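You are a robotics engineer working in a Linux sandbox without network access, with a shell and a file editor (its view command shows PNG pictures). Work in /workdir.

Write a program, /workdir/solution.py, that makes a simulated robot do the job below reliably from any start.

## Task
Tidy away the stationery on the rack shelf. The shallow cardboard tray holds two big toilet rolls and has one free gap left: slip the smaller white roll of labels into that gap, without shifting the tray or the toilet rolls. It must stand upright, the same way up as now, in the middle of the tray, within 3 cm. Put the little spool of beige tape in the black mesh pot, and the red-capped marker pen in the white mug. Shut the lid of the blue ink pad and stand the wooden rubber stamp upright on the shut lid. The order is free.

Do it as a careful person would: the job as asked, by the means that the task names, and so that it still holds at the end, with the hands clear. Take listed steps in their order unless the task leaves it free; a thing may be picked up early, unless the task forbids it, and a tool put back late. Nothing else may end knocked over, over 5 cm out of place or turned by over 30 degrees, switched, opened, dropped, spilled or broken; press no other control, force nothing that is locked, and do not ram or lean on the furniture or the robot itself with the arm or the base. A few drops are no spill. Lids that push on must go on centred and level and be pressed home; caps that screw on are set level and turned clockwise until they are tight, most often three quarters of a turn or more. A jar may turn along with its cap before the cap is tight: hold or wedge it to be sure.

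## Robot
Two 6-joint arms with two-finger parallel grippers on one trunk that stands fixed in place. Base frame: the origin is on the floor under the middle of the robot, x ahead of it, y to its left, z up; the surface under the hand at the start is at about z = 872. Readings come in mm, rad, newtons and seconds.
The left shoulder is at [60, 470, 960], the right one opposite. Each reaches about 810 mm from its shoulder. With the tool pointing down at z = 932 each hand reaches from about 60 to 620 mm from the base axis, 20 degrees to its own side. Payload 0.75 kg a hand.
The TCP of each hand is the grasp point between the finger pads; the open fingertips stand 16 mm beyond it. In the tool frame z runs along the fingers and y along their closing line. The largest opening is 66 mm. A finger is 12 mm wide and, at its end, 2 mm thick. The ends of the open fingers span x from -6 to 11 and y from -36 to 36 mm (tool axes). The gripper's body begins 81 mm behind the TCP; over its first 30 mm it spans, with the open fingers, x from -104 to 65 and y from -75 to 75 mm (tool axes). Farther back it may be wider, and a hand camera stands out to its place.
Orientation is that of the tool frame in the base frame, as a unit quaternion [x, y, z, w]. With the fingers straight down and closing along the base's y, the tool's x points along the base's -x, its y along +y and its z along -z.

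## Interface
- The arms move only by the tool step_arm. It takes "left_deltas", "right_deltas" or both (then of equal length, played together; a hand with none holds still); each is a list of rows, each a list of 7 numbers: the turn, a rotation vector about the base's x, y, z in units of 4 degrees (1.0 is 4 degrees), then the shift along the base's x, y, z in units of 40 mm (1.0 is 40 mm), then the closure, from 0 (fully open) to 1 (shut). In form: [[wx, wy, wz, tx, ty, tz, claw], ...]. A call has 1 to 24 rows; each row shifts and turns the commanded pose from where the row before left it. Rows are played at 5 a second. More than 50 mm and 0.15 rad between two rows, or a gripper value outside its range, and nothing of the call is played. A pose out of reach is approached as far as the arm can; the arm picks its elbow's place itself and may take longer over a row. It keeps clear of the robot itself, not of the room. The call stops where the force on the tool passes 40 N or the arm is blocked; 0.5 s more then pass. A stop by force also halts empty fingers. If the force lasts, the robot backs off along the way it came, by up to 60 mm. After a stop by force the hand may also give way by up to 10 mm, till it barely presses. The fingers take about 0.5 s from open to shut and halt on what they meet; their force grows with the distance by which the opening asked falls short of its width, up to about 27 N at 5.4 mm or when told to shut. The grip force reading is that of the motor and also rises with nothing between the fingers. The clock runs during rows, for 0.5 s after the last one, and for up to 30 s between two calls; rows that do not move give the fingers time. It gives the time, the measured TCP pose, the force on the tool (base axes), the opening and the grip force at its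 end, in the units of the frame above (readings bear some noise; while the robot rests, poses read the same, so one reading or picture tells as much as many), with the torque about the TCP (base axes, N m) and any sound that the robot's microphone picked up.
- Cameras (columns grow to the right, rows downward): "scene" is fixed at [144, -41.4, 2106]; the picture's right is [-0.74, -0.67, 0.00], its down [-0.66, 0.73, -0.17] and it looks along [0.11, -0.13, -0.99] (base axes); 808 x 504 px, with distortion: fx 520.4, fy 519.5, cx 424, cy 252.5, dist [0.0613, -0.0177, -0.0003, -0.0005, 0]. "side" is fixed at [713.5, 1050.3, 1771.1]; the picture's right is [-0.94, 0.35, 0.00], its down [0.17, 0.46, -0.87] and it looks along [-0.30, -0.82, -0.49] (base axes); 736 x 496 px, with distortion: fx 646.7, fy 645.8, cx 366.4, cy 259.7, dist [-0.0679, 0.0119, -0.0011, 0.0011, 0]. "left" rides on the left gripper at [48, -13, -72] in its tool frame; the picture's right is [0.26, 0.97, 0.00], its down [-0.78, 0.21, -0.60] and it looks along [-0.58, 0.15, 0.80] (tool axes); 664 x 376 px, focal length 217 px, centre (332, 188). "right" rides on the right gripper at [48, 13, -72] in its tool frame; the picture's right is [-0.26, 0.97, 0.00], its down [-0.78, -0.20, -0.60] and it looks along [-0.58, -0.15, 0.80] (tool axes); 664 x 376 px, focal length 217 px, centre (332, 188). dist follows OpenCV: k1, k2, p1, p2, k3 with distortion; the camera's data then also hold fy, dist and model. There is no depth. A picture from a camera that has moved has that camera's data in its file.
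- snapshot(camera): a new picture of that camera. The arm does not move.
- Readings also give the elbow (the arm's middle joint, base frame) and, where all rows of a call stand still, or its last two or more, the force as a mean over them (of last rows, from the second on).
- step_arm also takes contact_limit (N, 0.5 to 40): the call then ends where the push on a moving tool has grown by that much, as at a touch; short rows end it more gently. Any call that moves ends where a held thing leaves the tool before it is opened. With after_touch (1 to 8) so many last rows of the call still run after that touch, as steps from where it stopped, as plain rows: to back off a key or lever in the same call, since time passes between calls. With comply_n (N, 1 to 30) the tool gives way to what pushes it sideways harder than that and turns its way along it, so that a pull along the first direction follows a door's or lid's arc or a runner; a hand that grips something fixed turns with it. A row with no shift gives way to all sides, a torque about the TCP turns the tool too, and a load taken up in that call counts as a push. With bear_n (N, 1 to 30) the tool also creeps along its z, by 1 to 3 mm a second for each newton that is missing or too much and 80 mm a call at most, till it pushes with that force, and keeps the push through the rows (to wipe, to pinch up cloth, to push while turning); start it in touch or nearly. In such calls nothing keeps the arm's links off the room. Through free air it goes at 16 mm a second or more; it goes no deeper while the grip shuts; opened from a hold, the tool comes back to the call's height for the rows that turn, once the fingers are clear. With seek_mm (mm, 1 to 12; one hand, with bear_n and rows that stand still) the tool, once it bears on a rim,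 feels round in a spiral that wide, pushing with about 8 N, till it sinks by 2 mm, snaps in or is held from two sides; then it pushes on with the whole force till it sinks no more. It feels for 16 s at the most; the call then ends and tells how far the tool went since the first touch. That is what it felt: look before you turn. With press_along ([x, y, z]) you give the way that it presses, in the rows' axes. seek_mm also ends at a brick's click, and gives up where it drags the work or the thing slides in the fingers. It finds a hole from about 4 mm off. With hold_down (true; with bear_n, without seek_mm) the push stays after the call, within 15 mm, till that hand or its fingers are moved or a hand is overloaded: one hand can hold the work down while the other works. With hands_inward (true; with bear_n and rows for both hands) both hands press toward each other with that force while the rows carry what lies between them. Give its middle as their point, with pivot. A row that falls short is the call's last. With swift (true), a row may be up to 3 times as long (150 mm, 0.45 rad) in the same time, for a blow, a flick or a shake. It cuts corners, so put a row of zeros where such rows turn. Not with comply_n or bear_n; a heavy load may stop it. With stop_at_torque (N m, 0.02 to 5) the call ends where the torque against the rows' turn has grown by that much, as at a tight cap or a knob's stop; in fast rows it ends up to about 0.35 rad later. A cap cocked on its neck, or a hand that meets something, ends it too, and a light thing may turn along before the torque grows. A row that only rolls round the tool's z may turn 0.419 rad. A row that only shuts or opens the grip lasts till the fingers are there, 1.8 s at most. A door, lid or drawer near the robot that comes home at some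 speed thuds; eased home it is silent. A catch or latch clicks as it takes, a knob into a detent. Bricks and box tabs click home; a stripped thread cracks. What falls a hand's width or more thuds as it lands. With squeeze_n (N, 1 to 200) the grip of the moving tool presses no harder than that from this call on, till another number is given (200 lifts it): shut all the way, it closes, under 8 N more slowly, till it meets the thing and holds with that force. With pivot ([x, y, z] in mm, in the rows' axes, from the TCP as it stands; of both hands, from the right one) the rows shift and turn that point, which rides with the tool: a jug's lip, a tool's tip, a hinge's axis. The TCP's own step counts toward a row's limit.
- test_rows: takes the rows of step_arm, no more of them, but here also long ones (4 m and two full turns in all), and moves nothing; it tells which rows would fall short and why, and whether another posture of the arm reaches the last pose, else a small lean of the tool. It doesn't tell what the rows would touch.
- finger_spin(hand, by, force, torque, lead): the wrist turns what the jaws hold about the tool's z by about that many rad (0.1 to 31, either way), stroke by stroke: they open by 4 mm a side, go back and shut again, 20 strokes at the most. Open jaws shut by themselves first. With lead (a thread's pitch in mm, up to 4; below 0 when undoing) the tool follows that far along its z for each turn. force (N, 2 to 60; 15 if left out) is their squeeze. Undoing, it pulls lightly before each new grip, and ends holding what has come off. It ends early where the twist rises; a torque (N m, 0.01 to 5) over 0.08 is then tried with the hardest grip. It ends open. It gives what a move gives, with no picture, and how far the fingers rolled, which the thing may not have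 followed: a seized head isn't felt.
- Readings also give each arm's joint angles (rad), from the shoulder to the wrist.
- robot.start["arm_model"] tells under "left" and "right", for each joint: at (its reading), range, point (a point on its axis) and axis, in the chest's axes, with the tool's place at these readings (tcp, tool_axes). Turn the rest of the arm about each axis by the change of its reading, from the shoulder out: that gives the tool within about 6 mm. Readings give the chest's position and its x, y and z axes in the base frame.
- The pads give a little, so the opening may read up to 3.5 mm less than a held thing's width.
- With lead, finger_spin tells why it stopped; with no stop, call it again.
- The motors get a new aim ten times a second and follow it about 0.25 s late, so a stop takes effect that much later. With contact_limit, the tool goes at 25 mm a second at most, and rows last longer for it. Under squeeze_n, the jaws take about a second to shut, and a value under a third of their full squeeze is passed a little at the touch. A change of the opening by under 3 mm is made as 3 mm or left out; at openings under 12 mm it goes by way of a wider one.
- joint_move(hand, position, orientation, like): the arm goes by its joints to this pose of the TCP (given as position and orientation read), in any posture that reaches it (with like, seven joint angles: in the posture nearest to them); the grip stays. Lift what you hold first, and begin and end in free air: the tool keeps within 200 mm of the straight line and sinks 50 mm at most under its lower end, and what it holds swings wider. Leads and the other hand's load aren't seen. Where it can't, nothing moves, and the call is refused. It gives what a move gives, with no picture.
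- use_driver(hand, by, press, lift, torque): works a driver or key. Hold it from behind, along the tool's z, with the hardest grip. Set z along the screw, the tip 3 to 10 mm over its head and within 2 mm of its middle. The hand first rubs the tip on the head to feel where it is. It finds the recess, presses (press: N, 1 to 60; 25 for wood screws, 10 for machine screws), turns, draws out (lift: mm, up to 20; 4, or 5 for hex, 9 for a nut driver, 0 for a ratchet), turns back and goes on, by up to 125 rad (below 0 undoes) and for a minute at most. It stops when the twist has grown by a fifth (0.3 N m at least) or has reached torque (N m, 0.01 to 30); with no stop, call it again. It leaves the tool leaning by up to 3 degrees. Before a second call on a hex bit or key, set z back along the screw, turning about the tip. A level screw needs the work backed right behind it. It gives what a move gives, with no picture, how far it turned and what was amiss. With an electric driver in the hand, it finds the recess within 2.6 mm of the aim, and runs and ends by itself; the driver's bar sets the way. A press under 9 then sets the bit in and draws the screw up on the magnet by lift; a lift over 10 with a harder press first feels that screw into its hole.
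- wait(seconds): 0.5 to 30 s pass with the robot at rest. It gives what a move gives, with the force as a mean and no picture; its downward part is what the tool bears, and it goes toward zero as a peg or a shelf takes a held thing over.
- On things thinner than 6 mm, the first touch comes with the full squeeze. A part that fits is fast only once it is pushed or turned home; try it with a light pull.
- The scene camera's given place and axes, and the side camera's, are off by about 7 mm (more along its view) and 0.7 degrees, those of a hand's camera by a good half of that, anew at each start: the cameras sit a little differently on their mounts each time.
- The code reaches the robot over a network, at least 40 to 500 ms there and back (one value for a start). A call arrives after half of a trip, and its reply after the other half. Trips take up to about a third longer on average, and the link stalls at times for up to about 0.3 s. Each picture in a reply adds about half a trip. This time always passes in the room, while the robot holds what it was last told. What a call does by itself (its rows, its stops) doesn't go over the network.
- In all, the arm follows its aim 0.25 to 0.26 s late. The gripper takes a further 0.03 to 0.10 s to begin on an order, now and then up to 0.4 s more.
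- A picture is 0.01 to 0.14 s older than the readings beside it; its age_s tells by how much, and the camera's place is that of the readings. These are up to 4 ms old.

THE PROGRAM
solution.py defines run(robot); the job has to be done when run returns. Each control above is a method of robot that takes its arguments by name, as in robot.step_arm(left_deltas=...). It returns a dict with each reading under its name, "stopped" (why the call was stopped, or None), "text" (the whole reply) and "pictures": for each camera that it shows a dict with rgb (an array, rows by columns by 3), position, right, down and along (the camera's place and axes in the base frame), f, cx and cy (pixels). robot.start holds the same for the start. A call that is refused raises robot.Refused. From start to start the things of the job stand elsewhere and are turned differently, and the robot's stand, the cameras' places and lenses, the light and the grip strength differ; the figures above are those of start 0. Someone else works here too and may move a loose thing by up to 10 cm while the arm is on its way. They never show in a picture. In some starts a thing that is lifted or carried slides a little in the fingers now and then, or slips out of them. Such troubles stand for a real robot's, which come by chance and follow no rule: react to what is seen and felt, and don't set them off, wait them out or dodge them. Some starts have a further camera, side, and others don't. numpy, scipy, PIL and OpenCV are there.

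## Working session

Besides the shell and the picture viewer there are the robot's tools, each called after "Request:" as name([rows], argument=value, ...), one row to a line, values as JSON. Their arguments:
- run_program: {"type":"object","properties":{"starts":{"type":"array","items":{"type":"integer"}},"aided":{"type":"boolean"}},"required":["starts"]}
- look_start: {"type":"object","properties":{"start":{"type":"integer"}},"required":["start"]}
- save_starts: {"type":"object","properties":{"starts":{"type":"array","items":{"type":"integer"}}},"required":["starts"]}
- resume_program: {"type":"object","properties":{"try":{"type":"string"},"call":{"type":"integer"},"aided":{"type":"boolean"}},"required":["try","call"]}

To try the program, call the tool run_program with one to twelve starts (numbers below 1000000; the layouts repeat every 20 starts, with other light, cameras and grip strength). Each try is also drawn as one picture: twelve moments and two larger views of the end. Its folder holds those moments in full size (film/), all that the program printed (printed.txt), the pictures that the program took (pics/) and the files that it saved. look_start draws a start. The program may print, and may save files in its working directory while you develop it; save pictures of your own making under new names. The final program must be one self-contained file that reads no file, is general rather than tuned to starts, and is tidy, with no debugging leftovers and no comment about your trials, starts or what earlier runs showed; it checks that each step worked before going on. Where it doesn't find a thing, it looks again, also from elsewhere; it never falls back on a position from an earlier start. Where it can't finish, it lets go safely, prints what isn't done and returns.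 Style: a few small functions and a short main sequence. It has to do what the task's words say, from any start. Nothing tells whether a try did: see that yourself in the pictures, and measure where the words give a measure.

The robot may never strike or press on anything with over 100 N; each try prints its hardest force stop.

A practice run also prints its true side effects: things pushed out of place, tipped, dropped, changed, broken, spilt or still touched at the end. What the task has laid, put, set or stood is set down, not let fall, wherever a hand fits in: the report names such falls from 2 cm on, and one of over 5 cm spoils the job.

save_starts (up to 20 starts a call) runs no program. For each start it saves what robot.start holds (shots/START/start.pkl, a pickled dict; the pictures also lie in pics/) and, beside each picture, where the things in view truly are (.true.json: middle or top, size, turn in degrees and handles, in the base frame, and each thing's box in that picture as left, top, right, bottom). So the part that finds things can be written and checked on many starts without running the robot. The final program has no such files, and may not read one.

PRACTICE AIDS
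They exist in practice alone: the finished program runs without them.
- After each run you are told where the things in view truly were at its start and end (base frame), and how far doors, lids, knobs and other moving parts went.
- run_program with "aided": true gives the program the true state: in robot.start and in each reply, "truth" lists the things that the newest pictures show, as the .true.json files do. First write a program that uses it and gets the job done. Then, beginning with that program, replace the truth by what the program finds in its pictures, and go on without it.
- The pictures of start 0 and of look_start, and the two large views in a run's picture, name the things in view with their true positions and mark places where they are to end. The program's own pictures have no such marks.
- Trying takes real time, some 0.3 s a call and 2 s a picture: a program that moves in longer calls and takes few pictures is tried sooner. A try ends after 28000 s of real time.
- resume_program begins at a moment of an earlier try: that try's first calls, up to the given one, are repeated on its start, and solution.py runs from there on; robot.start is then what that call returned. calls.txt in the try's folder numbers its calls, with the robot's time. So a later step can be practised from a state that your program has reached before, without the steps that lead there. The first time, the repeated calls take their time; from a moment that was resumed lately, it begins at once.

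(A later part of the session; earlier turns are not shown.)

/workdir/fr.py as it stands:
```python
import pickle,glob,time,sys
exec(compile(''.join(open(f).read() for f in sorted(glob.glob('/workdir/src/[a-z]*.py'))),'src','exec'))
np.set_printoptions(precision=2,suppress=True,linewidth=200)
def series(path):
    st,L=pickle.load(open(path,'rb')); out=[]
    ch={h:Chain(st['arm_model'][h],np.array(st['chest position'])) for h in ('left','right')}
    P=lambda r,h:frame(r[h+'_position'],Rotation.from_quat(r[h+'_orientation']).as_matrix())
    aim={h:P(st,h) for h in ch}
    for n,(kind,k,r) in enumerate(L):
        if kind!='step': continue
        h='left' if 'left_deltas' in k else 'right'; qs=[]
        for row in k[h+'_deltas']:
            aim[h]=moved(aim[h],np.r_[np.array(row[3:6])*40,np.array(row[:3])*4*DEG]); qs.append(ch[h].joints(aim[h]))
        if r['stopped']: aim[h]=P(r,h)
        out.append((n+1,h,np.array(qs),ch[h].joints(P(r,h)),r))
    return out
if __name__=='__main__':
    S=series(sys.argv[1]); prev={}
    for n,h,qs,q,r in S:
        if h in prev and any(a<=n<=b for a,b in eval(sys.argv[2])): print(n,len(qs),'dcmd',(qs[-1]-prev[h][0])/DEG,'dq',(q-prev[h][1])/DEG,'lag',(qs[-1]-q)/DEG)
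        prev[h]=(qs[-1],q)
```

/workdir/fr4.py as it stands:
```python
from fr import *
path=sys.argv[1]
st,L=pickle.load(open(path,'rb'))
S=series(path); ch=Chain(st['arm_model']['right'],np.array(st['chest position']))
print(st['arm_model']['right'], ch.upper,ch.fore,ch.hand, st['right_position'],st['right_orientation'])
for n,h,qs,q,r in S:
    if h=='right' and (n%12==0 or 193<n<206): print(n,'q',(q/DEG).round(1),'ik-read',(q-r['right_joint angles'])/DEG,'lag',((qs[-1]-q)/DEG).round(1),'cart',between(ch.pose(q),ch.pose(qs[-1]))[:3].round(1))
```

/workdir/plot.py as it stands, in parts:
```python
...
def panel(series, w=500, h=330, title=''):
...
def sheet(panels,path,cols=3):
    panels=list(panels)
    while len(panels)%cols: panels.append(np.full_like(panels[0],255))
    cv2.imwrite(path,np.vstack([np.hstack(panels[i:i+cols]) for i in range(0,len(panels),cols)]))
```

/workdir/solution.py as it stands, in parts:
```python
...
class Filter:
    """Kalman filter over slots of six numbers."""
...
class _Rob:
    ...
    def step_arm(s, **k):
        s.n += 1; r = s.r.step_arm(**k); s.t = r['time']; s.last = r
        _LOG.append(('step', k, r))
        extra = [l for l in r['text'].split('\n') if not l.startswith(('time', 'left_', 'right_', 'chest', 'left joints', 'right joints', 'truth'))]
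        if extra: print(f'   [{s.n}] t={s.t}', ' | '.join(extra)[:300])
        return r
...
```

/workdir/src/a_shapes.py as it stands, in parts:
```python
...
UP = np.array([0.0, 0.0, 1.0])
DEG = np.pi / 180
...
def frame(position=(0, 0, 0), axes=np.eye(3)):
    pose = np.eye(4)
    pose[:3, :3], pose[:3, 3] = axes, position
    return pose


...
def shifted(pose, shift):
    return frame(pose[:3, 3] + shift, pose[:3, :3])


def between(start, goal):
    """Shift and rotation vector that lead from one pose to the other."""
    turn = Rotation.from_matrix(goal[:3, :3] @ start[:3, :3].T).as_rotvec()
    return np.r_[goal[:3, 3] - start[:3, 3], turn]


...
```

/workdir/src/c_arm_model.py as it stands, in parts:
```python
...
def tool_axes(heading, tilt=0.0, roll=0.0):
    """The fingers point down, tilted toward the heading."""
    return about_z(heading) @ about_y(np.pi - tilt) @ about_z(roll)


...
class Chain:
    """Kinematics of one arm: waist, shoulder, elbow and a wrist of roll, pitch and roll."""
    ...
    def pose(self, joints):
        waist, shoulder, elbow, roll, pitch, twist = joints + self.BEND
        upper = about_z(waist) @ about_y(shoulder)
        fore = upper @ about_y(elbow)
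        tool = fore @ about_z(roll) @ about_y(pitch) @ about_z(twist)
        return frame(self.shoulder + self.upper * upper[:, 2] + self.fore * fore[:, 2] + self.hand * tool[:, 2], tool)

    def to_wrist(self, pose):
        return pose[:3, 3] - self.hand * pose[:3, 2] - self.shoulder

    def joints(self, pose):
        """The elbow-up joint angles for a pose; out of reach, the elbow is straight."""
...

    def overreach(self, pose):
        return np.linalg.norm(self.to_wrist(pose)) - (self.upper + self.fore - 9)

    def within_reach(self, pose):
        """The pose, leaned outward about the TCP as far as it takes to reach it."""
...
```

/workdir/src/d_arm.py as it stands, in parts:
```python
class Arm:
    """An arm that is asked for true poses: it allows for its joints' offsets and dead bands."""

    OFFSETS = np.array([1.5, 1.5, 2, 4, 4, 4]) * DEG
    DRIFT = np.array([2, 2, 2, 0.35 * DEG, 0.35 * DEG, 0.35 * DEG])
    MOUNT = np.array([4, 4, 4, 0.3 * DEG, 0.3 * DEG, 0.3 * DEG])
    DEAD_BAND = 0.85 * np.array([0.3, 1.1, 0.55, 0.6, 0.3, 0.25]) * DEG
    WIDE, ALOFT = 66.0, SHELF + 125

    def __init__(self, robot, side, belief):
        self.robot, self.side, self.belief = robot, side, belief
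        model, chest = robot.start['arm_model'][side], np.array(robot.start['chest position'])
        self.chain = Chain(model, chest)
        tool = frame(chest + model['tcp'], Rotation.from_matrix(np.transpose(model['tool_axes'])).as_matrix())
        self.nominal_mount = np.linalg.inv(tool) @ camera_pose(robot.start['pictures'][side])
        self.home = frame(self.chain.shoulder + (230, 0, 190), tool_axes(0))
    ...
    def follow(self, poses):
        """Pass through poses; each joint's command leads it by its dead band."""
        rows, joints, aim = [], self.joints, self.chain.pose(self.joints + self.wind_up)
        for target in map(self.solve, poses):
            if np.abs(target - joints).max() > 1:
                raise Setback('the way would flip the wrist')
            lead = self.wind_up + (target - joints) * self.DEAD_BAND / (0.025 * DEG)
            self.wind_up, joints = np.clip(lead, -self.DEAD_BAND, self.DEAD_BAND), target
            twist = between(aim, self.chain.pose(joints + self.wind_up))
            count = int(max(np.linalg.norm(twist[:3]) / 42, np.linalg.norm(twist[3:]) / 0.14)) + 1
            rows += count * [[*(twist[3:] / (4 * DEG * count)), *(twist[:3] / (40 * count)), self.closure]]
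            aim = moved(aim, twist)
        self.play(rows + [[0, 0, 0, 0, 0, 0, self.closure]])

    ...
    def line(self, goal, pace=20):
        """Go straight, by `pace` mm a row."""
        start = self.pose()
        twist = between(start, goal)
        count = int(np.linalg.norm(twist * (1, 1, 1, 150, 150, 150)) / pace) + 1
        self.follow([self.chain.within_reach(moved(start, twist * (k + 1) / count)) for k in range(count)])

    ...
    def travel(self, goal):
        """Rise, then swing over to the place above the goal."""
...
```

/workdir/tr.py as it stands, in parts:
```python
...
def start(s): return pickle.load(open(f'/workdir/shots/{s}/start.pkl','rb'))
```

```bash
cd /workdir && export OMP_NUM_THREADS=1 && sed -i "s/(q-r\['right_joint angles'\])/(q-np.delete(r['right_joint angles'],2))/; s/^print(st\['arm_model.*//" fr4.py && python fr4.py runs/006_start9/log.pkl
```

```text
24 q [ 36.8  -9.5 104.7   1.1  84.1  37.3] ik-read [ 0.06  0.13  0.01 -0.01  0.03  0.13] lag [ 0.1 -0.8  0.  -0.  -0.3  0.2] cart [-0.4  0.3  4.3]
36 q [ 35.8  -4.2 120.8   0.8  61.8 125.9] ik-read [ 0.08  0.09 -0.02 -0.1  -0.    0.06] lag [-0.1  2.1  0.8  2.1 -1.6 -0.7] cart [ -3.7   4.7 -14.9]
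60 q [ 35.9  -4.1 120.6   0.7  62.4 125.7] ik-read [ 0.01  0.13 -0.05 -0.09  0.04  0.1 ] lag [-0.   1.1  0.8 -0.2 -0.9  0.3] cart [-1.2 -1.8 -9.4]
72 q [ 36.8  -7.5 102.6   2.6  86.3  37. ] ik-read [ 0.06  0.09 -0.05 -0.1   0.02  0.15] lag [ 0.7 -0.5  0.5 -0.8 -0.9  0.3] cart [-0.3  1.2  0.1]
84 q [ 36.6  -3.8 121.2   0.7  61.6 126.3] ik-read [-0.01  0.11  0.02  0.11 -0.07  0.  ] lag [-0.2  0.6 -0.2 -0.1 -0.  -0. ] cart [ 1.7 -0.8 -2.5]
96 q [ 29.   17.8  69.4   1.7  90.9 108.5] ik-read [-0.02  0.05 -0.1   0.01  0.12 -0.04] lag [ 0.3 -2.3  1.1 -0.2 -0.3  0.7] cart [-6.3 -1.6 12.6]
120 q [ 27.4  24.8  63.9   0.8  89.7 106.7] ik-read [ 0.11 -0.09  0.08 -0.14 -0.06  0.05] lag [ 0.2 -2.3  0.  -0.5  0.   0.3] cart [-2.3 -1.3 19.4]
132 q [  2.  -33.7 150.9   4.8  41.8  -8.9] ik-read [-0.02 -0.04 -0.   -0.01 -0.11 -0.06] lag [ 0.3 -1.5  1.7 -1.  -2.   1.6] cart [-2.5 -1.4 -2.3]
144 q [-31.3   9.9  91.5  60.8  97.5  73.2] ik-read [ 0.08  0.08 -0.01 -0.06 -0.   -0.  ] lag [-0.2 -0.1  0.5 -0.4  0.   0.1] cart [-2.2 -1.2 -2.5]
168 q [-31.2  12.   96.6  63.   94.4  65.9] ik-read [ 0.06  0.03 -0.11 -0.07  0.13  0.09] lag [-0.  -1.8 -0.6 -0.5  0.6 -0.4] cart [-3.9  1.  13.1]
180 q [ 51.   -5.9 121.3   0.6  43.8   1.8] ik-read [-0.08 -0.02  0.07  0.06 -0.16  0.01] lag [ 0.8 -0.4  1.9 -1.5 -2.6  2.3] cart [-2.8 -0.7 -5.5]
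194 q [49.  47.8 30.4 -0.2 57.8 46.3] ik-read [ 0.04 -0.15  0.29 -0.04 -0.23  0.15] lag [ 0.3 -2.5  3.9 -1.5 -2.5  1.3] cart [-1.5 -2.5  6.8]
196 q [48.9 47.5 31.5 -0.6 56.8 46.5] ik-read [ 0.06 -0.08  0.17 -0.07 -0.11  0.05] lag [ 0.4 -5.3  4.8 -1.5 -3.2  1.3] cart [-5.3 -5.2 35.7]
197 q [42.9 43.7 27.3  3.9 71.3 -1. ] ik-read [ 0.01 -0.03  0.08 -0.01 -0.09 -0.05] lag [ 0.2 -6.4  7.1 -0.9 -5.   0.4] cart [-5.9 -6.3 33.1]
198 q [43.8 42.1 33.  -0.5 66.   0.7] ik-read [ 0.07 -0.09  0.2   0.04 -0.13  0.03] lag [ 0.6 -4.8  5.3 -1.  -3.7  1.2] cart [-7.5 -2.2 24.7]
199 q [43.6 42.  29.3  1.3 69.5  1.1] ik-read [-0.    0.1  -0.12 -0.04  0.16  0.04] lag [ 0.2 -6.2  6.7 -0.7 -4.7  0.9] cart [-6.5 -6.9 32.9]
200 q [43.6 41.3 32.9  0.4 66.4  0.5] ik-read [ 0.03 -0.06  0.15 -0.01 -0.15  0.06] lag [ 0.7 -4.1  6.  -1.4 -4.3  0.8] cart [-5.7 -1.3 12.8]
202 q [43.5 42.7 34.   1.1 68.7  1.1] ik-read [ 0.08 -0.14  0.28 -0.08 -0.24  0.14] lag [ 0.2 -3.2  5.7 -0.7 -4.2  0.9] cart [-1.9 -2.2  3.7]
203 q [43.5 44.3 32.4  0.2 68.4  0.6] ik-read [ 0.02 -0.23  0.41  0.03 -0.4   0.06] lag [ 0.5 -3.3  6.1 -1.  -4.5  0.7] cart [-4.1  0.2  3.6]
204 q [43.5 44.4 31.1  1.8 70.2  0.8] ik-read [ 0.01  0.04  0.07  0.06 -0.12  0.  ] lag [ 0.5 -5.1  6.9 -1.1 -4.9  1.2] cart [-5.3 -2.  18.7]
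205 q [43.5 44.4 34.5 -0.2 67.   1. ] ik-read [ 0.02 -0.13  0.33  0.09 -0.27  0.  ] lag [ 0.5 -3.3  4.7 -1.1 -3.6  1.2] cart [-3.7 -0.2 11.1]
252 q [-49.8 -19.2  98.1   1.1  99.5 -64. ] ik-read [-0.01 -0.12  0.13  0.14 -0.1   0.04] lag [-1.3 -2.3  1.9  0.5 -1.7 -1.3] cart [-6.2  1.2  0.6]
264 q [ 61.1  24.7  45.8  -0.  110.   46.7] ik-read [ 0.04  0.12 -0.03 -0.02  0.07  0.05] lag [ 0.9 -1.9  3.  -1.2 -2.1  0.5] cart [-4.2 -1.1  0.3]
276 q [ 40.6 -11.9  92.7   0.3  98.9  26.4] ik-read [-0.04 -0.02  0.11  0.04 -0.11  0.09] lag [ 1.2 -0.8  1.1 -1.1 -1.4  1. ] cart [-1.6  1.4 -2. ]
288 q [-29.8   7.4  70.7   2.  101.5 -44. ] ik-read [-0.11  0.05 -0.03  0.15 -0.02  0.03] lag [-0.6 -1.4  2.   0.  -2.  -0.7] cart [-3.3 -2.6 -0.2]
```

```bash
cd /workdir && cat src/a_shapes.py src/c_arm_model.py > solution.py && cat >> solution.py <<'EOF'

import pickle
def run(robot):
    ch = Chain(robot.start['arm_model']['right'], np.array(robot.start['chest position']))
    log = []
    for name, q0 in (('A', (35, -4, 105, 1, 75, 100)), ('B', (43, 36, 36, 0, 72, 1)), ('C', (0, -38, 135, 5, 60, -10))):
        q = np.array(q0) * DEG; aim = ch.pose(q)
        r = robot.joint_move(hand='right', position=aim[:3, 3].tolist(), orientation=Rotation.from_matrix(aim[:3, :3]).as_quat().tolist(), like=np.insert(q, 2, 0).tolist())
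        log.append((name, 'jm', q.copy(), r))
        log.append((name, 'wait', q.copy(), robot.wait(seconds=2)))
        def step(dq, rows=1):
            nonlocal q, aim
            q = q + np.array(dq) * DEG; new = ch.pose(q); t = between(aim, new); aim = new
            r = robot.step_arm(right_deltas=rows * [[*(t[3:] / (4 * DEG) / rows), *(t[:3] / 40 / rows), 0]] + [[0] * 7])
            log.append((name, 'step', q.copy(), r))
        s = np.array([.1, .3, .15, .12, .12, .12]) * (1, -1, 1, 1, -1, 1)
        for sign, n in ((1, 9), (-1, 14), (1, 14)):
            for k in range(n): step(sign * s)
            for w in (1, 4): log.append((name, 'wait', q.copy(), robot.wait(seconds=w)))
        for k in range(4):
            step((-1) ** (k + 1) * s * 14, 1 + 2 * (k // 2))
            for w in (0.5, 1, 3): log.append((name, 'wait', q.copy(), robot.wait(seconds=w)))
    pickle.dump((robot.start, log), open('log.pkl', 'wb'))
EOF
```

```text
(no output)
```

Request:
run_program(starts=[9,3])

```text
start 9: the program ran to its end; ended at 327 s after 183 calls; force stops 0; side effects: none; picture: runs/007_start9/film.png
truly, at the start (base frame, mm): label roll middle [351.0, -288.0, 898.0], turned 152.0 degrees; delivery tray top [488.0, -250.0, 876.0], turned -90.0 degrees; tape roll on its spool middle [292.0, -182.0, 893.0], turned -174.0 degrees; pen pot middle [536.0, -17.0, 921.0], turned -125.0 degrees; marker pen middle [312.0, -447.0, 881.0], turned -171.0 degrees; mug middle [476.0, -497.0, 919.0], turned 29.0 degrees; ink pad lid middle [379.0, -1.0, 916.0], turned to 100.2 degrees (shut 0.0, open 180.0); rubber stamp middle [244.0, 1.0, 911.0], turned -93.0 degrees; ink pad middle [355.0, 42.0, 879.0], turned -151.0 degrees; toilet roll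 middle [488.0, -160.0, 925.0], turned -90.0 degrees; toilet roll middle [488.0, -340.0, 925.0], turned -90.0 degrees; cardboard tray middle [488.0, -250.0, 887.0], turned -90.0 degrees; family pad pack middle [637.0, 285.0, 924.0], turned -93.0 degrees
truly, at the end (base frame, mm): label roll middle [351.0, -288.0, 898.0], turned 152.0 degrees; tape roll on its spool middle [292.0, -182.0, 893.0], turned -174.0 degrees; pen pot middle [536.0, -17.0, 921.0], turned -125.0 degrees; marker pen middle [312.0, -447.0, 881.0], turned -171.0 degrees; mug middle [476.0, -497.0, 919.0], turned 29.0 degrees; ink pad lid middle [379.0, -1.0, 916.0], turned to 100.2 degrees (shut 0.0, open 180.0); rubber stamp middle [244.0, 1.0, 911.0], turned -93.0 degrees; ink pad middle [355.0, 42.0, 879.0], turned -151.0 degrees; toilet roll middle [488.0, -340.0, 925.0], turned -90.0 degrees; cardboard tray middle [488.0, -250.0, 887.0], turned -90.0 degrees; toilet roll middle [488.0, -160.0, 925.0], turned -90.0 degrees; day pad pack middle [678.0, -250.0, 914.0], turned -87.0 degrees; family pad pack middle [637.0, 285.0, 924.0], turned -93.0 degrees
truly, parts that move: ink pad lid turns from 0 (shut) to 180 (open) degrees: 100.2 at the start, 100.2 to 100.2 on the way, 100.2 at the end

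start 3: the program ran to its end; ended at 279 s after 183 calls; force stops 0; side effects: none; picture: runs/007_start3/film.png
truly, at the start (base frame, mm): label roll middle [284.0, -342.0, 898.0], turned 8.0 degrees; delivery tray top [470.0, -306.0, 876.0], turned -90.0 degrees; tape roll on its spool middle [270.0, -183.0, 893.0], turned -169.0 degrees; pen pot middle [546.0, -46.0, 921.0], turned 151.0 degrees; marker pen middle [293.0, -632.0, 881.0], turned 53.0 degrees; mug middle [556.0, -637.0, 919.0], turned -67.0 degrees; ink pad lid middle [423.0, 112.0, 916.0], turned to 100.2 degrees (shut 0.0, open 180.0); rubber stamp middle [271.0, -89.0, 911.0], turned -6.0 degrees; ink pad middle [376.0, 124.0, 879.0], turned -105.0 degrees; toilet roll middle [470.0, -396.0, 925.0], turned -90.0 degrees; toilet roll middle [470.0, -216.0, 925.0], turned -90.0 degrees; cardboard tray middle [470.0, -306.0, 887.0], turned -90.0 degrees; day pad pack middle [660.0, -307.0, 914.0], turned -87.0 degrees
truly, at the end (base frame, mm): label roll middle [284.0, -342.0, 898.0], turned 8.0 degrees; delivery tray top [470.0, -306.0, 876.0], turned -90.0 degrees; tape roll on its spool middle [270.0, -183.0, 893.0], turned -169.0 degrees; pen pot middle [546.0, -46.0, 921.0], turned 151.0 degrees; marker pen middle [293.0, -632.0, 881.0], turned 53.0 degrees; mug middle [556.0, -637.0, 919.0], turned -67.0 degrees; ink pad lid middle [423.0, 112.0, 916.0], turned to 100.2 degrees (shut 0.0, open 180.0); rubber stamp middle [271.0, -89.0, 911.0], turned -6.0 degrees; ink pad middle [376.0, 124.0, 879.0], turned -105.0 degrees; toilet roll middle [470.0, -396.0, 925.0], turned -90.0 degrees; cardboard tray middle [470.0, -306.0, 887.0], turned -90.0 degrees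; toilet roll middle [470.0, -216.0, 925.0], turned -90.0 degrees; day pad pack middle [660.0, -307.0, 914.0], turned -87.0 degrees
truly, parts that move: ink pad lid turns from 0 (shut) to 180 (open) degrees: 100.2 at the start, 100.2 to 100.2 on the way, 100.2 at the end
```

```bash
cd /workdir && export OMP_NUM_THREADS=1 && cat > id1.py <<'EOF'
from fr import *
from plot import *
for run in sys.argv[1:]:
  st,L=pickle.load(open(f'runs/{run}/log.pkl','rb'))
  ch=Chain(st['arm_model']['right'],np.array(st['chest position']))
  P=[]
  for name in 'ABC':
    E=[e for e in L if e[0]==name]
    cmd=np.array([e[2] for e in E])/DEG; q=np.array([np.delete(e[3]['right_joint angles'],2) for e in E])/DEG
    for j in range(6):
        P.append(panel([(np.arange(len(E)),cmd[:,j]-cmd[0,j],1),(np.arange(len(E)),q[:,j]-cmd[0,j],1)],w=330,h=300,title=f'{name} j{j}'))
  sheet(P,f'my/id_{run}.png',6)
EOF
python id1.py 007_start9 007_start3
```

```text
(no output)
```

View /workdir/my/id_007_start9.png

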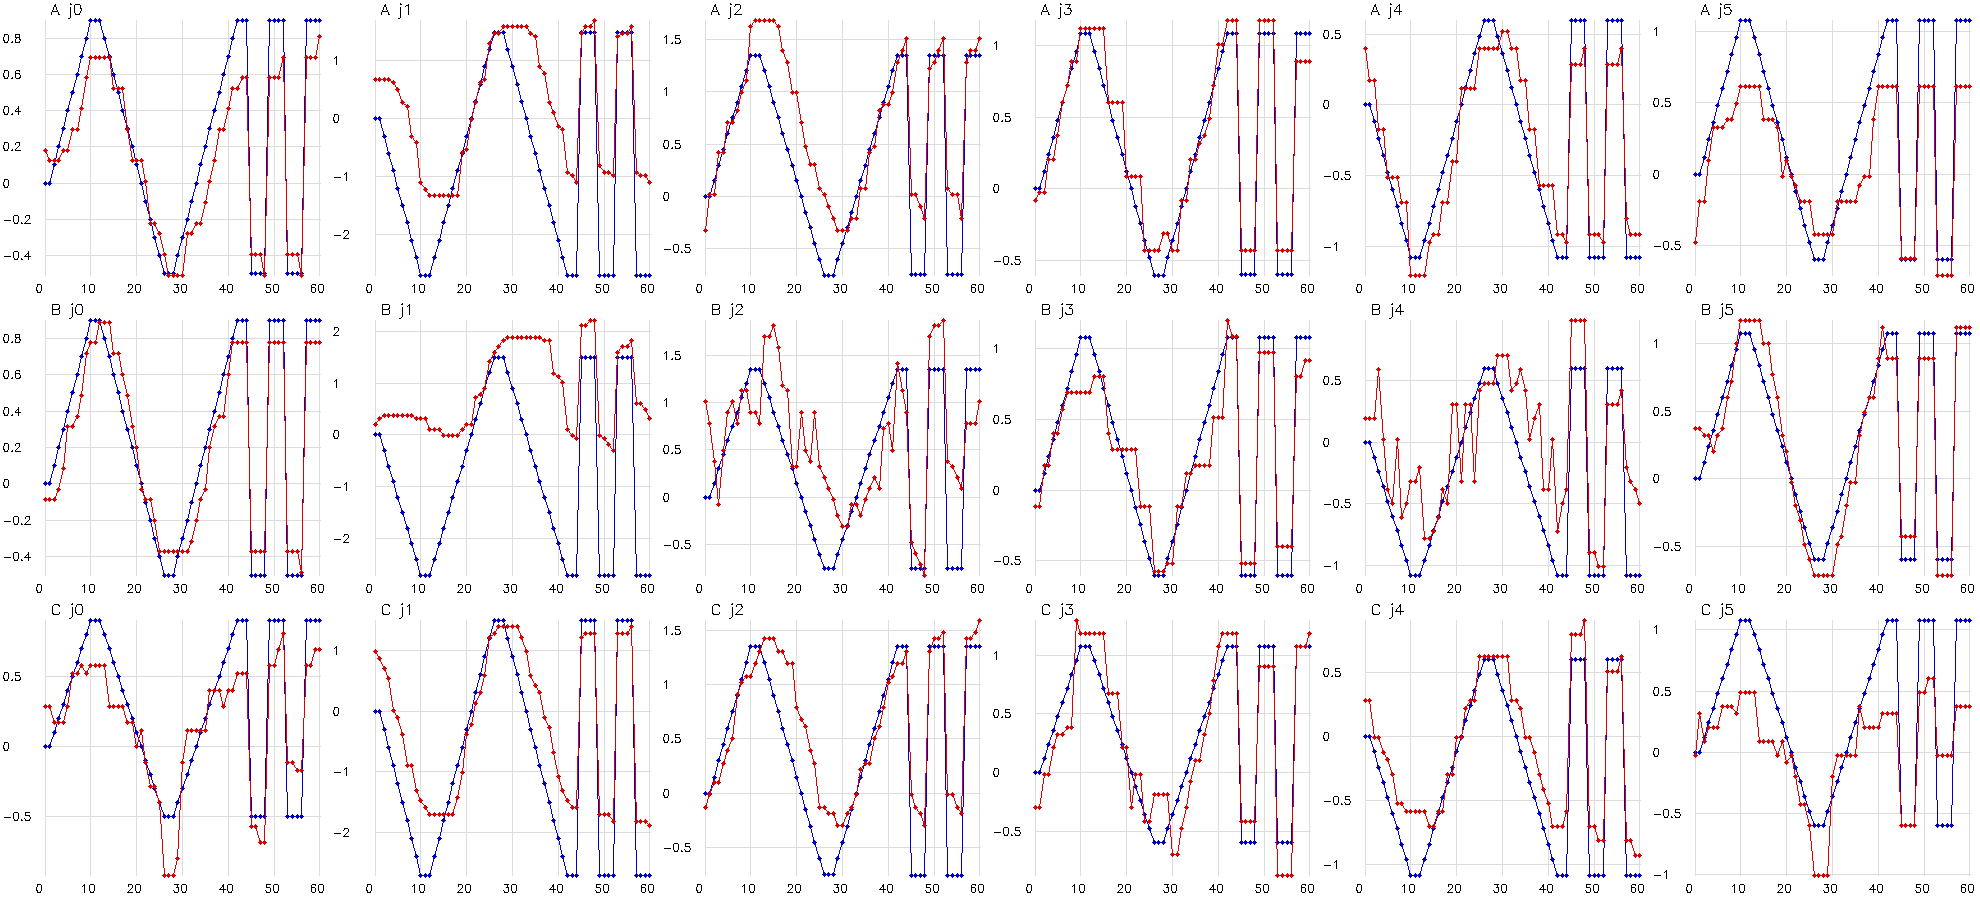

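```bash
cd /workdir && export OMP_NUM_THREADS=1 && cat > id2.py <<'EOF'
from fr import *
st,L=pickle.load(open(f'runs/007_start3/log.pkl','rb'))
ch=Chain(st['arm_model']['right'],np.array(st['chest position']))
for name in 'AB':
  for e in [e for e in L if e[0]==name][:30]:
    r=e[3]; q=np.delete(r['right_joint angles'],2); P=ch.pose(e[2])
    W=np.r_[np.array(r['right_wrist_force'])/1000,r['right_moment']]
    J=np.array([between(ch.pose(q),ch.pose(q+d))/1e-4 for d in 1e-4*np.eye(6)])
    print(name,e[1][0],'lag',(e[2]-q)/DEG,'tau',J@W,'cmd',P[:3,3].round(1),r['right_position'])
EOF
python id2.py; python -c "
import pickle
st,L=pickle.load(open('/workdir/runs/007_start3/log.pkl','rb')); print(L[0][3]['text'][-500:])"
```

```text
A j lag [ 0.22  0.01  0.09  0.08 -0.4   0.42] tau [-0.53 -1.99 -2.32 -0.44 -0.18 -0.07] cmd [ 342.2 -268.2 1007. ] [342.3, -270.0, 1007.6]
A w lag [ 0.11  0.01 -0.02  0.08 -0.29  0.31] tau [-0.18 -1.31 -1.35 -0.23  0.08 -0.12] cmd [ 342.2 -268.2 1007. ] [342.0, -269.9, 1006.8]
A s lag [ 0.21 -0.4   0.13  0.15 -0.41  0.31] tau [-0.08 -1.33 -1.03 -0.14  0.33 -0.04] cmd [ 341.2 -267.7 1008. ] [341.7, -269.1, 1006.3]
A s lag [ 0.31 -0.7   0.22 -0.14 -0.24  0.43] tau [-0.17 -1.56 -3.06 -0.16 -0.9  -0.02] cmd [ 340.2 -267.1 1009. ] [341.5, -267.8, 1006.0]
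A s lag [ 0.18 -1.   -0.03 -0.02 -0.07  0.44] tau [-0.58 -0.86 -3.79 -0.3  -1.76 -0.01] cmd [ 339.2 -266.6 1010.1] [340.4, -267.6, 1004.2]
A s lag [ 0.11 -1.19  0.12  0.1  -0.19  0.38] tau [-0.11 -0.02 -1.69 -0.06 -1.15 -0.06] cmd [ 338.2 -266.1 1011.1] [339.4, -266.5, 1004.1]
A s lag [ 0.21 -1.49  0.04 -0.   -0.2   0.5 ] tau [-0.1  -0.47 -4.06 -0.14 -2.2  -0.06] cmd [ 337.2 -265.6 1012.1] [338.7, -266.2, 1003.3]
A s lag [ 0.08 -1.67  0.07 -0.17 -0.15  0.34] tau [-0.15 -0.35 -4.73 -0.12 -2.74 -0.05] cmd [ 336.2 -265.1 1013.2] [337.5, -264.7, 1003.0]
A s lag [ 0.   -1.8   0.05  0.06  0.08  0.23] tau [ 0.06 -0.18 -4.49  0.09 -2.6   0.02] cmd [ 335.2 -264.6 1014.2] [336.5, -263.6, 1003.7]
A s lag [ 0.1  -1.87 -0.03  0.18 -0.04  0.35] tau [ 0.06 -0.25 -4.31  0.08 -2.68 -0.01] cmd [ 334.2 -264.1 1015.2] [336.0, -264.0, 1004.0]
A s lag [ 0.09 -2.    0.12 -0.1  -0.16  0.35] tau [ 0.3   0.38 -3.6   0.18 -2.61  0.02] cmd [ 333.2 -263.6 1016.3] [334.7, -262.6, 1005.2]
A w lag [ 0.09 -2.    0.12 -0.1  -0.16  0.35] tau [ 0.12  0.3  -3.32  0.04 -2.4  -0.02] cmd [ 333.2 -263.6 1016.3] [334.5, -262.7, 1005.1]
A w lag [ 0.09 -1.89  0.07 -0.1  -0.16  0.35] tau [ 0.07  0.44 -2.69  0.05 -2.05  0.01] cmd [ 333.2 -263.6 1016.3] [334.2, -263.1, 1005.3]
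A s lag [-0.01 -1.47 -0.2  -0.22 -0.04  0.23] tau [ 0.07  0.55 -2.28  0.19 -1.7   0.02] cmd [ 334.2 -264.1 1015.2] [334.5, -263.5, 1005.3]
A s lag [-0.11 -1.17 -0.35 -0.05  0.08  0.11] tau [ 0.06  0.84  0.2   0.09 -0.61 -0.  ] cmd [ 335.2 -264.6 1014.2] [335.1, -264.3, 1005.3]
A s lag [-0.1  -0.87 -0.5  -0.17  0.2  -0.01] tau [ 0.52  0.34 -0.94  0.44 -0.84  0.04] cmd [ 336.2 -265.1 1013.2] [335.3, -264.6, 1005.4]
A s lag [-0.02 -0.57 -0.53 -0.29  0.32  0.1 ] tau [0.35 0.59 1.36 0.13 0.43 0.01] cmd [ 337.2 -265.6 1012.1] [335.9, -265.4, 1005.7]
A s lag [-0.12 -0.27 -0.68 -0.3   0.21 -0.02] tau [0.24 1.23 3.47 0.19 1.35 0.04] cmd [ 338.2 -266.1 1011.1] [335.5, -265.9, 1005.8]
A s lag [ 0.01 -0.09 -0.78 -0.42  0.21 -0.02] tau [0.04 0.91 4.53 0.09 2.44 0.03] cmd [ 339.2 -266.6 1010.1] [336.5, -266.9, 1005.4]
A s lag [-0.09 -0.07 -0.7  -0.14  0.05 -0.14] tau [0.15 0.86 4.81 0.07 2.47 0.02] cmd [ 340.2 -267.1 1009. ] [337.1, -267.8, 1004.7]
A s lag [-0.08  0.11 -0.73 -0.26  0.17 -0.26] tau [0.44 0.   2.5  0.34 1.86 0.05] cmd [ 341.2 -267.7 1008. ] [337.6, -268.1, 1004.6]
A s lag [-0.12  0.01 -0.71 -0.2  -0.    0.02] tau [0.18 1.01 4.17 0.22 2.06 0.09] cmd [ 342.2 -268.2 1007. ] [339.0, -268.8, 1003.1]
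A s lag [-0.11  0.2  -0.75 -0.32  0.12 -0.04] tau [0.53 0.02 2.53 0.41 1.79 0.07] cmd [ 343.2 -268.7 1005.9] [339.6, -269.6, 1002.9]
A s lag [-0.21 -0.02 -0.78 -0.04  0.13 -0.16] tau [0.03 0.85 4.96 0.08 2.66 0.04] cmd [ 344.2 -269.3 1004.9] [340.9, -270.2, 1001.0]
A s lag [-0.02  0.22 -0.93 -0.16  0.25 -0.17] tau [0.08 0.72 3.65 0.18 2.19 0.1 ] cmd [ 345.2 -269.8 1003.8] [341.9, -271.3, 1000.6]
A s lag [-0.12  0.12 -0.8   0.    0.19 -0.29] tau [-0.07  0.74  3.63  0.03  1.81  0.  ] cmd [ 346.1 -270.4 1002.8] [343.4, -271.8, 998.9]
A s lag [-0.22  0.31 -0.95 -0.12  0.31 -0.41] tau [ 0.21  0.48  3.21  0.17  1.97 -0.01] cmd [ 347.1 -270.9 1001.7] [343.8, -271.9, 998.6]
A w lag [-0.22  0.31 -0.83 -0.12  0.31 -0.41] tau [0.36 0.16 2.6  0.29 1.72 0.03] cmd [ 347.1 -270.9 1001.7] [344.0, -271.7, 998.8]
A w lag [-0.11 -0.21 -0.54 -0.   -0.09 -0.01] tau [0.01 0.49 2.19 0.08 1.28 0.02] cmd [ 347.1 -270.9 1001.7] [344.5, -272.0, 997.7]
A s lag [-0.01 -0.51 -0.39  0.12 -0.21  0.11] tau [ 0.15  0.25  0.41  0.04  0.47 -0.03] cmd [ 346.1 -270.4 1002.8] [344.7, -271.9, 997.7]
B j lag [ 0.03 -0.38 -0.78  0.17 -0.59 -0.6 ] tau [-0.22  3.79  7.03  0.07  6.25  0.1 ] cmd [ 518.7  -42.2 1098.8] [518.0, -44.3, 1088.1]
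B w lag [ 0.03 -0.5  -0.38 -0.11 -0.48 -0.2 ] tau [-0.59  2.15  5.16 -0.25  4.99 -0.01] cmd [ 518.7  -42.2 1098.8] [518.3, -42.8, 1088.8]
B s lag [ 0.13 -0.91  0.17 -0.05 -0.54  0.03] tau [-0.2  -2.92 -2.79 -0.12 -1.49  0.03] cmd [ 517.2  -41.5 1101.3] [518.6, -41.7, 1091.6]
B s lag [ 0.11 -1.1  -0.31 -0.05 -0.03  0.15] tau [ 0.4  -3.5  -4.69  0.19 -3.38 -0.02] cmd [ 515.8  -40.8 1103.7] [518.0, -39.7, 1089.2]
B s lag [-0.02 -1.4  -0.16  0.19 -0.15  0.04] tau [-0.84  0.39 -0.23 -0.18 -0.62  0.  ] cmd [ 514.3  -40.1 1106.2] [517.2, -38.9, 1089.0]
B s lag [ 0.08 -1.7  -0.13  0.31 -0.27  0.16] tau [-0.42 -1.86 -3.45 -0.21 -2.91 -0.11] cmd [ 512.9  -39.5 1108.7] [516.8, -38.6, 1088.6]
B s lag [ 0.01 -2.   -0.26  0.31 -0.11  0.11] tau [ 0.01 -1.96 -4.65 -0.1  -4.27 -0.05] cmd [ 511.4  -38.8 1111.1] [515.2, -36.7, 1087.9]
B s lag [-0.   -2.18 -0.11  0.32 -0.23  0.  ] tau [-0.21 -0.55 -2.73 -0.2  -2.85 -0.07] cmd [ 509.9  -38.2 1113.6] [514.3, -35.9, 1087.9]
B s lag [-0.02 -2.48  0.04  0.27 -0.52  0.06] tau [-0.68 -0.89 -3.89 -0.25 -3.96 -0.06] cmd [ 508.4  -37.5 1116.1] [512.5, -34.8, 1087.7]
B s lag [ 0.08 -2.78  0.07  0.16 -0.58  0.07] tau [-0.41  2.78  1.13 -0.19 -0.33 -0.07] cmd [ 506.9  -36.9 1118.5] [512.0, -34.4, 1087.5]
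B s lag [ 0.01 -2.68 -0.24  0.28 -0.07 -0.04] tau [-0.66 -2.72 -7.32 -0.16 -6.8  -0.02] cmd [ 505.4  -36.3 1121. ] [510.5, -32.8, 1089.5]
B w lag [ 0.01 -2.62 -0.35  0.28 -0.07 -0.04] tau [-0.33 -2.06 -6.29 -0.05 -5.99 -0.02] cmd [ 505.4  -36.3 1121. ] [510.3, -32.8, 1089.7]
B w lag [-0.1  -2.51 -0.47  0.28 -0.07 -0.04] tau [-0.01 -1.63 -4.82  0.06 -4.54 -0.02] cmd [ 505.4  -36.3 1121. ] [509.9, -32.5, 1090.4]
B s lag [-0.2  -2.21 -0.21  0.16 -0.35 -0.16] tau [ 0.07  2.83  2.27  0.02  0.99 -0.  ] cmd [ 506.9  -36.9 1118.5] [509.4, -33.1, 1092.4]
B s lag [-0.19 -1.8  -0.82  0.04  0.34 -0.17] tau [ 0.45 -3.16 -6.44  0.15 -5.53  0.02] cmd [ 508.4  -37.5 1116.1] [510.5, -33.1, 1090.5]
B s lag [-0.17 -1.61 -0.8  -0.08  0.06 -0.06] tau [0.35 4.57 5.16 0.12 3.28 0.04] cmd [ 509.9  -38.2 1113.6] [510.9, -34.3, 1090.9]
B s lag [-0.22 -1.31 -0.95 -0.09  0.18 -0.12] tau [0.33 1.   1.04 0.19 0.64 0.06] cmd [ 511.4  -38.8 1111.1] [511.4, -34.9, 1091.2]
B s lag [-0.09 -1.01 -0.81 -0.21  0.01  0.1 ] tau [0.28 4.68 6.78 0.14 5.13 0.05] cmd [ 512.9  -39.5 1108.7] [512.5, -36.9, 1092.1]
B s lag [-0.07 -0.71 -0.96 -0.33  0.36  0.04] tau [ 0.04 -1.19 -1.65  0.02 -1.1   0.01] cmd [ 514.3  -40.1 1106.2] [514.1, -37.9, 1092.4]
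B s lag [-0.   -0.52 -0.48 -0.45 -0.15  0.15] tau [ 0.39 -2.6  -1.98  0.07 -0.68  0.05] cmd [ 515.8  -40.8 1103.7] [515.2, -39.7, 1094.7]
B s lag [ 0.01 -0.68 -0.06 -0.45 -0.54  0.03] tau [-0.17 -0.95  0.19  0.02  0.84  0.03] cmd [ 517.2  -41.5 1101.3] [516.1, -39.8, 1092.1]
B s lag [ 0.03 -0.38 -1.01 -0.4   0.38  0.08] tau [ 0.19 -2.66 -2.62  0.18 -1.42  0.1 ] cmd [ 518.7  -42.2 1098.8] [518.3, -40.5, 1088.4]
B s lag [-0.01 -0.48 -0.53 -0.41 -0.07  0.19] tau [0.31 4.17 7.44 0.17 6.27 0.05] cmd [ 520.1  -42.9 1096.3] [519.1, -41.7, 1086.8]
B s lag [-0.11 -0.58 -0.51  0.16 -0.18 -0.16] tau [ 0.22  1.35  3.15 -0.01  3.01  0.  ] cmd [ 521.5  -43.6 1093.8] [521.4, -42.9, 1084.2]
B s lag [-0.1  -0.28 -0.78  0.04  0.17 -0.05] tau [0.6  3.06 5.88 0.31 5.06 0.03] cmd [ 522.9  -44.3 1091.4] [522.3, -43.7, 1082.9]
B s lag [-0.2  -0.39 -0.81  0.04  0.   -0.17] tau [0.5  4.26 7.54 0.25 6.37 0.03] cmd [ 524.3  -45.1 1088.9] [522.9, -43.7, 1078.7]
B s lag [-0.13 -0.2  -0.73 -0.08  0.12 -0.12] tau [ 0.4  -1.48  0.07  0.12  1.09  0.06] cmd [ 525.7  -45.8 1086.4] [524.5, -44.9, 1078.8]
B w lag [-0.13 -0.32 -0.73 -0.08  0.18 -0.12] tau [ 0.24 -0.95  0.22  0.08  0.94  0.03] cmd [ 525.7  -45.8 1086.4] [524.8, -45.0, 1078.4]
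B w lag [-0.13 -0.32 -0.85 -0.08  0.18 -0.12] tau [-0.03 -0.67  0.49  0.06  1.07  0.09] cmd [ 525.7  -45.8 1086.4] [525.5, -45.1, 1077.7]
B s lag [-0.03 -0.67 -0.3   0.04 -0.34  0.  ] tau [-0.17  4.19  7.09  0.06  5.91  0.04] cmd [ 524.3  -45.1 1088.9] [524.9, -45.4, 1078.2]
joint angles: [0.0, -0.337, 0.0, 1.585, -0.002, 1.901, 0.0]
left_elbow: [17.0, 469.9, 1263.0]
right_position: [342.3, -270.0, 1007.6]
right_orientation: [0.537, 0.843, 0.033, 0.005]
right_wrist_force: [2.6, -0.3, 6.9]
right_moment: [-0.27, 0.18, 0.07]
right_grip_width: 66.0
right_finger_force: 0.0
right_joint angles: [0.607, -0.07, 0.0, 1.831, 0.016, 1.316, 1.738]
right_elbow: [92.0, -448.0, 1262.9]
chest position: [0.0, 0.1, 960.0]
chest axes: [[1.0, 0.0, 0.0], [0.0, 1.0, 0.0], [0.0, 0.0, 1.0]]
```

```bash
cd /workdir && export OMP_NUM_THREADS=1 && cat > id3.py <<'EOF'
from fr import *
from plot import *
out={}
for run in ('007_start9','007_start3'):
  st,L=pickle.load(open(f'runs/{run}/log.pkl','rb'))
  ch=Chain(st['arm_model']['right'],np.array(st['chest position']))
  for name in 'ABC':
    E=[e for e in L if e[0]==name and e[1]=='step'][:37]
    cmd=np.array([e[2] for e in E]); q=np.array([np.delete(e[3]['right_joint angles'],2) for e in E])
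    rq=np.array([ch.joints(frame(ch.pose(c)[:3,3].round(),ch.pose(c)[:3,:3])) for c in cmd])
    hp=lambda a:a[1:-1]-(a[2:]+a[:-2])/2
    a,b=hp(q-cmd)/DEG,hp(rq-cmd)/DEG; out[run,name]=a
    print(run,name,'noise',a.std(0),'round',b.std(0),'corr',np.array([np.corrcoef(a[:,j],b[:,j])[0,1] for j in range(6)]))
for name in 'ABC': print(name,np.array([np.corrcoef(out['007_start9',name][:,j],out['007_start3',name][:,j])[0,1] for j in range(6)]))
EOF
python id3.py
```

```text
007_start9 A noise [0.06 0.17 0.12 0.13 0.14 0.08] round [0.07 0.05 0.06 0.01 0.01 0.07] corr [-0.05  0.45  0.17 -0.04  0.24 -0.21]
007_start9 B noise [0.06 0.16 0.29 0.13 0.32 0.08] round [0.05 0.15 0.31 0.03 0.17 0.05] corr [-0.26 -0.16 -0.02 -0.39  0.04 -0.05]
007_start9 C noise [0.11 0.15 0.11 0.2  0.1  0.13] round [0.12 0.11 0.12 0.06 0.1  0.14] corr [0.2  0.07 0.44 0.2  0.39 0.12]
007_start3 A noise [0.08 0.15 0.11 0.15 0.12 0.13] round [0.07 0.05 0.06 0.01 0.   0.07] corr [ 0.17  0.15  0.25  0.31  0.42 -0.26]
007_start3 B noise [0.06 0.12 0.24 0.12 0.3  0.09] round [0.05 0.25 0.52 0.03 0.28 0.05] corr [ 0.08 -0.11  0.   -0.14  0.09 -0.05]
007_start3 C noise [0.08 0.16 0.08 0.12 0.11 0.18] round [0.13 0.11 0.13 0.06 0.08 0.15] corr [-0.11 -0.27 -0.22 -0.08 -0.43  0.32]
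A [-0.09  0.35  0.16 -0.02  0.3   0.05]
B [0.05 0.58 0.23 0.26 0.21 0.04]
C [-0.11 -0.09  0.27 -0.08 -0.29  0.01]
```

```bash
cd /workdir && python - <<'EOF'
import re
p='src/d_arm.py'; s=open(p).read()
s=s.replace("    DEAD_BAND = 0.85 * np.array([0.3, 1.1, 0.55, 0.6, 0.3, 0.25]) * DEG\n","    FLIP, SCALE = 0.25, 1\n")
s=s.replace("""            lead = self.wind_up + (target - joints) * self.DEAD_BAND / (0.025 * DEG)
            self.wind_up, joints = np.clip(lead, -self.DEAD_BAND, self.DEAD_BAND), target
""","""            low, high = self.chain.dead_band(target) * self.SCALE
            self.wind_up = np.clip(self.wind_up + (target - joints) * (high - low) / (self.FLIP * DEG), low, high)
            joints = target
""")
open(p,'w').write(s)
p='src/c_arm_model.py'; s=open(p).read()
s=s.replace("""    def overreach(self, pose):""","""    def dead_band(self, joints):
        \"\"\"How far the command leads each joint when it falls and when it rises; friction grows with the load.\"\"\"
        shoulder = 0.7 + 0.003 * np.hypot(*self.to_wrist(self.pose(joints))[:2])
        return np.array([(-0.12, -shoulder, -0.65, -0.12, -0.15, -0.15), (0.12, 0, 0, 0.12, 0.15, 0.15)]) * DEG

    def overreach(self, pose):""")
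s=s.replace("self.fore - 9)","self.fore - 14)")
open(p,'w').write(s)
EOF
cat src/a_shapes.py src/b*.py src/c_arm_model.py src/d_arm.py > solution.py && cat >> solution.py <<'EOF'

import pickle
def run(robot):
    arm = Arm(robot, 'right', Filter()); log = []
    rng = np.random.default_rng(1)
    for k in range(24):
        a, r = rng.uniform(-.3, .8), (230, 350, 470, 650)[k % 4]
        tilt = (0.2, 0, 0.1, 0.5)[k % 4]
        goal = arm.chain.within_reach(frame((60 + r * np.cos(a), -470 + r * np.sin(a), 1000), tool_axes(a, tilt, rng.uniform(-1.5, 1.5))))
        for v, (flip, scale) in enumerate(((0.08, 1), (0.2, 1), (0.5, 1), (0.2, 0.7))):
            Arm.FLIP, Arm.SCALE = flip, scale
            arm.travel(shifted(goal, 70 * UP + rng.normal(0, 15, 3)))
            e = []
            for h, pace in ((25, 20), (8, 7), (0, 7), (0, 7), (0, 7)):
                g = arm.chain.within_reach(shifted(goal, h * UP)); arm.line(g, pace); e.append(between(g, arm.pose()))
            log.append((v, k % 4, e))
    pickle.dump(log, open('log.pkl', 'wb'))
EOF
cat > id4.py <<'EOF'
import pickle,sys,numpy as np
np.set_printoptions(precision=1,suppress=True,linewidth=200)
L=sum((pickle.load(open(p+'/log.pkl','rb')) for p in sys.argv[1:]),[])
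for v in sorted({l[0] for l in L}):
  for c in range(4):
    E=np.array([l[2] for l in L if l[0]==v and l[1]==c])
    xy=np.linalg.norm(E[:,:,:2],axis=2); z=E[:,:,2]
    print(v,c,'xy rms',np.sqrt((xy**2).mean(0)),'max',xy.max(0),'| z mean',z.mean(0),'rms',np.sqrt((z**2).mean(0)),'max',abs(z).max(0))
EOF
```

```text
(no output)
```

Request:
run_program(starts=[9,3])

```text
start 9: the program ran to its end; ended at 1080 s after 675 calls; force stops 0; side effects: none; picture: runs/008_start9/film.png
truly, at the start (base frame, mm): label roll middle [351.0, -288.0, 898.0], turned 152.0 degrees; delivery tray top [488.0, -250.0, 876.0], turned -90.0 degrees; tape roll on its spool middle [292.0, -182.0, 893.0], turned -174.0 degrees; pen pot middle [536.0, -17.0, 921.0], turned -125.0 degrees; marker pen middle [312.0, -447.0, 881.0], turned -171.0 degrees; mug middle [476.0, -497.0, 919.0], turned 29.0 degrees; ink pad lid middle [379.0, -1.0, 916.0], turned to 100.2 degrees (shut 0.0, open 180.0); rubber stamp middle [244.0, 1.0, 911.0], turned -93.0 degrees; ink pad middle [355.0, 42.0, 879.0], turned -151.0 degrees; toilet roll middle [488.0, -160.0, 925.0], turned -90.0 degrees; toilet roll middle [488.0, -340.0, 925.0], turned -90.0 degrees; cardboard tray middle [488.0, -250.0, 887.0], turned -90.0 degrees; family pad pack middle [637.0, 285.0, 924.0], turned -93.0 degrees
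truly, at the end (base frame, mm): label roll middle [351.0, -288.0, 898.0], turned 152.0 degrees; tape roll on its spool middle [292.0, -182.0, 893.0], turned -174.0 degrees; pen pot middle [536.0, -19.0, 921.0], turned -126.0 degrees; marker pen middle [312.0, -447.0, 881.0], turned -171.0 degrees; mug middle [476.0, -497.0, 919.0], turned 29.0 degrees; ink pad lid middle [379.0, -1.0, 916.0], turned to 100.2 degrees (shut 0.0, open 180.0); rubber stamp middle [244.0, 1.0, 911.0], turned -93.0 degrees; ink pad middle [355.0, 42.0, 879.0], turned -151.0 degrees; bench scale tare button middle [719.0, -590.0, 891.0], slid to -0.0 (shut 0.0, open 2.0); scanner power switch middle [792.0, -734.0, 904.0], turned to -10.0 degrees (shut -10.0, open 10.0); bench scale middle [805.0, -535.0, 881.0], turned -90.0 degrees; barcode scanner middle [836.0, -705.0, 959.0], turned -102.0 degrees; toilet roll middle [488.0, -340.0, 925.0], turned -90.0 degrees; day pad pack middle [749.0, -256.0, 913.0], turned -88.0 degrees; day pad pack middle [678.0, -250.0, 914.0], turned -87.0 degrees; day pad pack middle [818.0, -256.0, 913.0], turned -89.0 degrees
truly, parts that move: ink pad lid turns from 0 (shut) to 180 (open) degrees: 100.2 at the start, 100.2 to 100.2 on the way, 100.2 at the end; bench scale tare button slides from 0 (shut) to 2 (open) mm: -0 at the start, -0 to -0 on the way, -0 at the end; scanner power switch turns from -10 (shut) to 10 (open) degrees: -10 at the start, -10 to -10 on the way, -10 at the end

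start 3: the program ran to its end; ended at 899 s after 675 calls; force stops 0; side effects: none; picture: runs/008_start3/film.png
truly, at the start (base frame, mm): label roll middle [284.0, -342.0, 898.0], turned 8.0 degrees; delivery tray top [470.0, -306.0, 876.0], turned -90.0 degrees; tape roll on its spool middle [270.0, -183.0, 893.0], turned -169.0 degrees; pen pot middle [546.0, -46.0, 921.0], turned 151.0 degrees; marker pen middle [293.0, -632.0, 881.0], turned 53.0 degrees; mug middle [556.0, -637.0, 919.0], turned -67.0 degrees; ink pad lid middle [423.0, 112.0, 916.0], turned to 100.2 degrees (shut 0.0, open 180.0); rubber stamp middle [271.0, -89.0, 911.0], turned -6.0 degrees; ink pad middle [376.0, 124.0, 879.0], turned -105.0 degrees; toilet roll middle [470.0, -396.0, 925.0], turned -90.0 degrees; toilet roll middle [470.0, -216.0, 925.0], turned -90.0 degrees; cardboard tray middle [470.0, -306.0, 887.0], turned -90.0 degrees; day pad pack middle [660.0, -307.0, 914.0], turned -87.0 degrees
truly, at the end (base frame, mm): label roll middle [284.0, -342.0, 898.0], turned 8.0 degrees; delivery tray top [470.0, -306.0, 876.0], turned -90.0 degrees; tape roll on its spool middle [270.0, -183.0, 893.0], turned -169.0 degrees; pen pot middle [546.0, -46.0, 921.0], turned 151.0 degrees; marker pen middle [293.0, -632.0, 881.0], turned 53.0 degrees; mug middle [556.0, -637.0, 919.0], turned -67.0 degrees; ink pad lid middle [423.0, 112.0, 916.0], turned to 100.2 degrees (shut 0.0, open 180.0); rubber stamp middle [271.0, -89.0, 911.0], turned -6.0 degrees; ink pad middle [376.0, 124.0, 879.0], turned -105.0 degrees; bench scale tare button middle [719.0, -590.0, 891.0], slid to -0.0 (shut 0.0, open 2.0); scanner power switch middle [791.0, -734.0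, 904.0], turned to -10.0 degrees (shut -10.0, open 10.0); bench scale middle [805.0, -535.0, 881.0], turned -90.0 degrees; barcode scanner middle [836.0, -705.0, 959.0], turned -102.0 degrees; toilet roll middle [470.0, -396.0, 925.0], turned -90.0 degrees; day pad pack middle [660.0, -307.0, 914.0], turned -87.0 degrees; cardboard tray middle [470.0, -306.0, 887.0], turned -90.0 degrees
truly, parts that move: ink pad lid turns from 0 (shut) to 180 (open) degrees: 100.2 at the start, 100.2 to 100.2 on the way, 100.2 at the end; bench scale tare button slides from 0 (shut) to 2 (open) mm: -0 at the start, -0 to -0 on the way, -0 at the end; scanner power switch turns from -10 (shut) to 10 (open) degrees: -10 at the start, -10 to -10 on the way, -10 at the end
```

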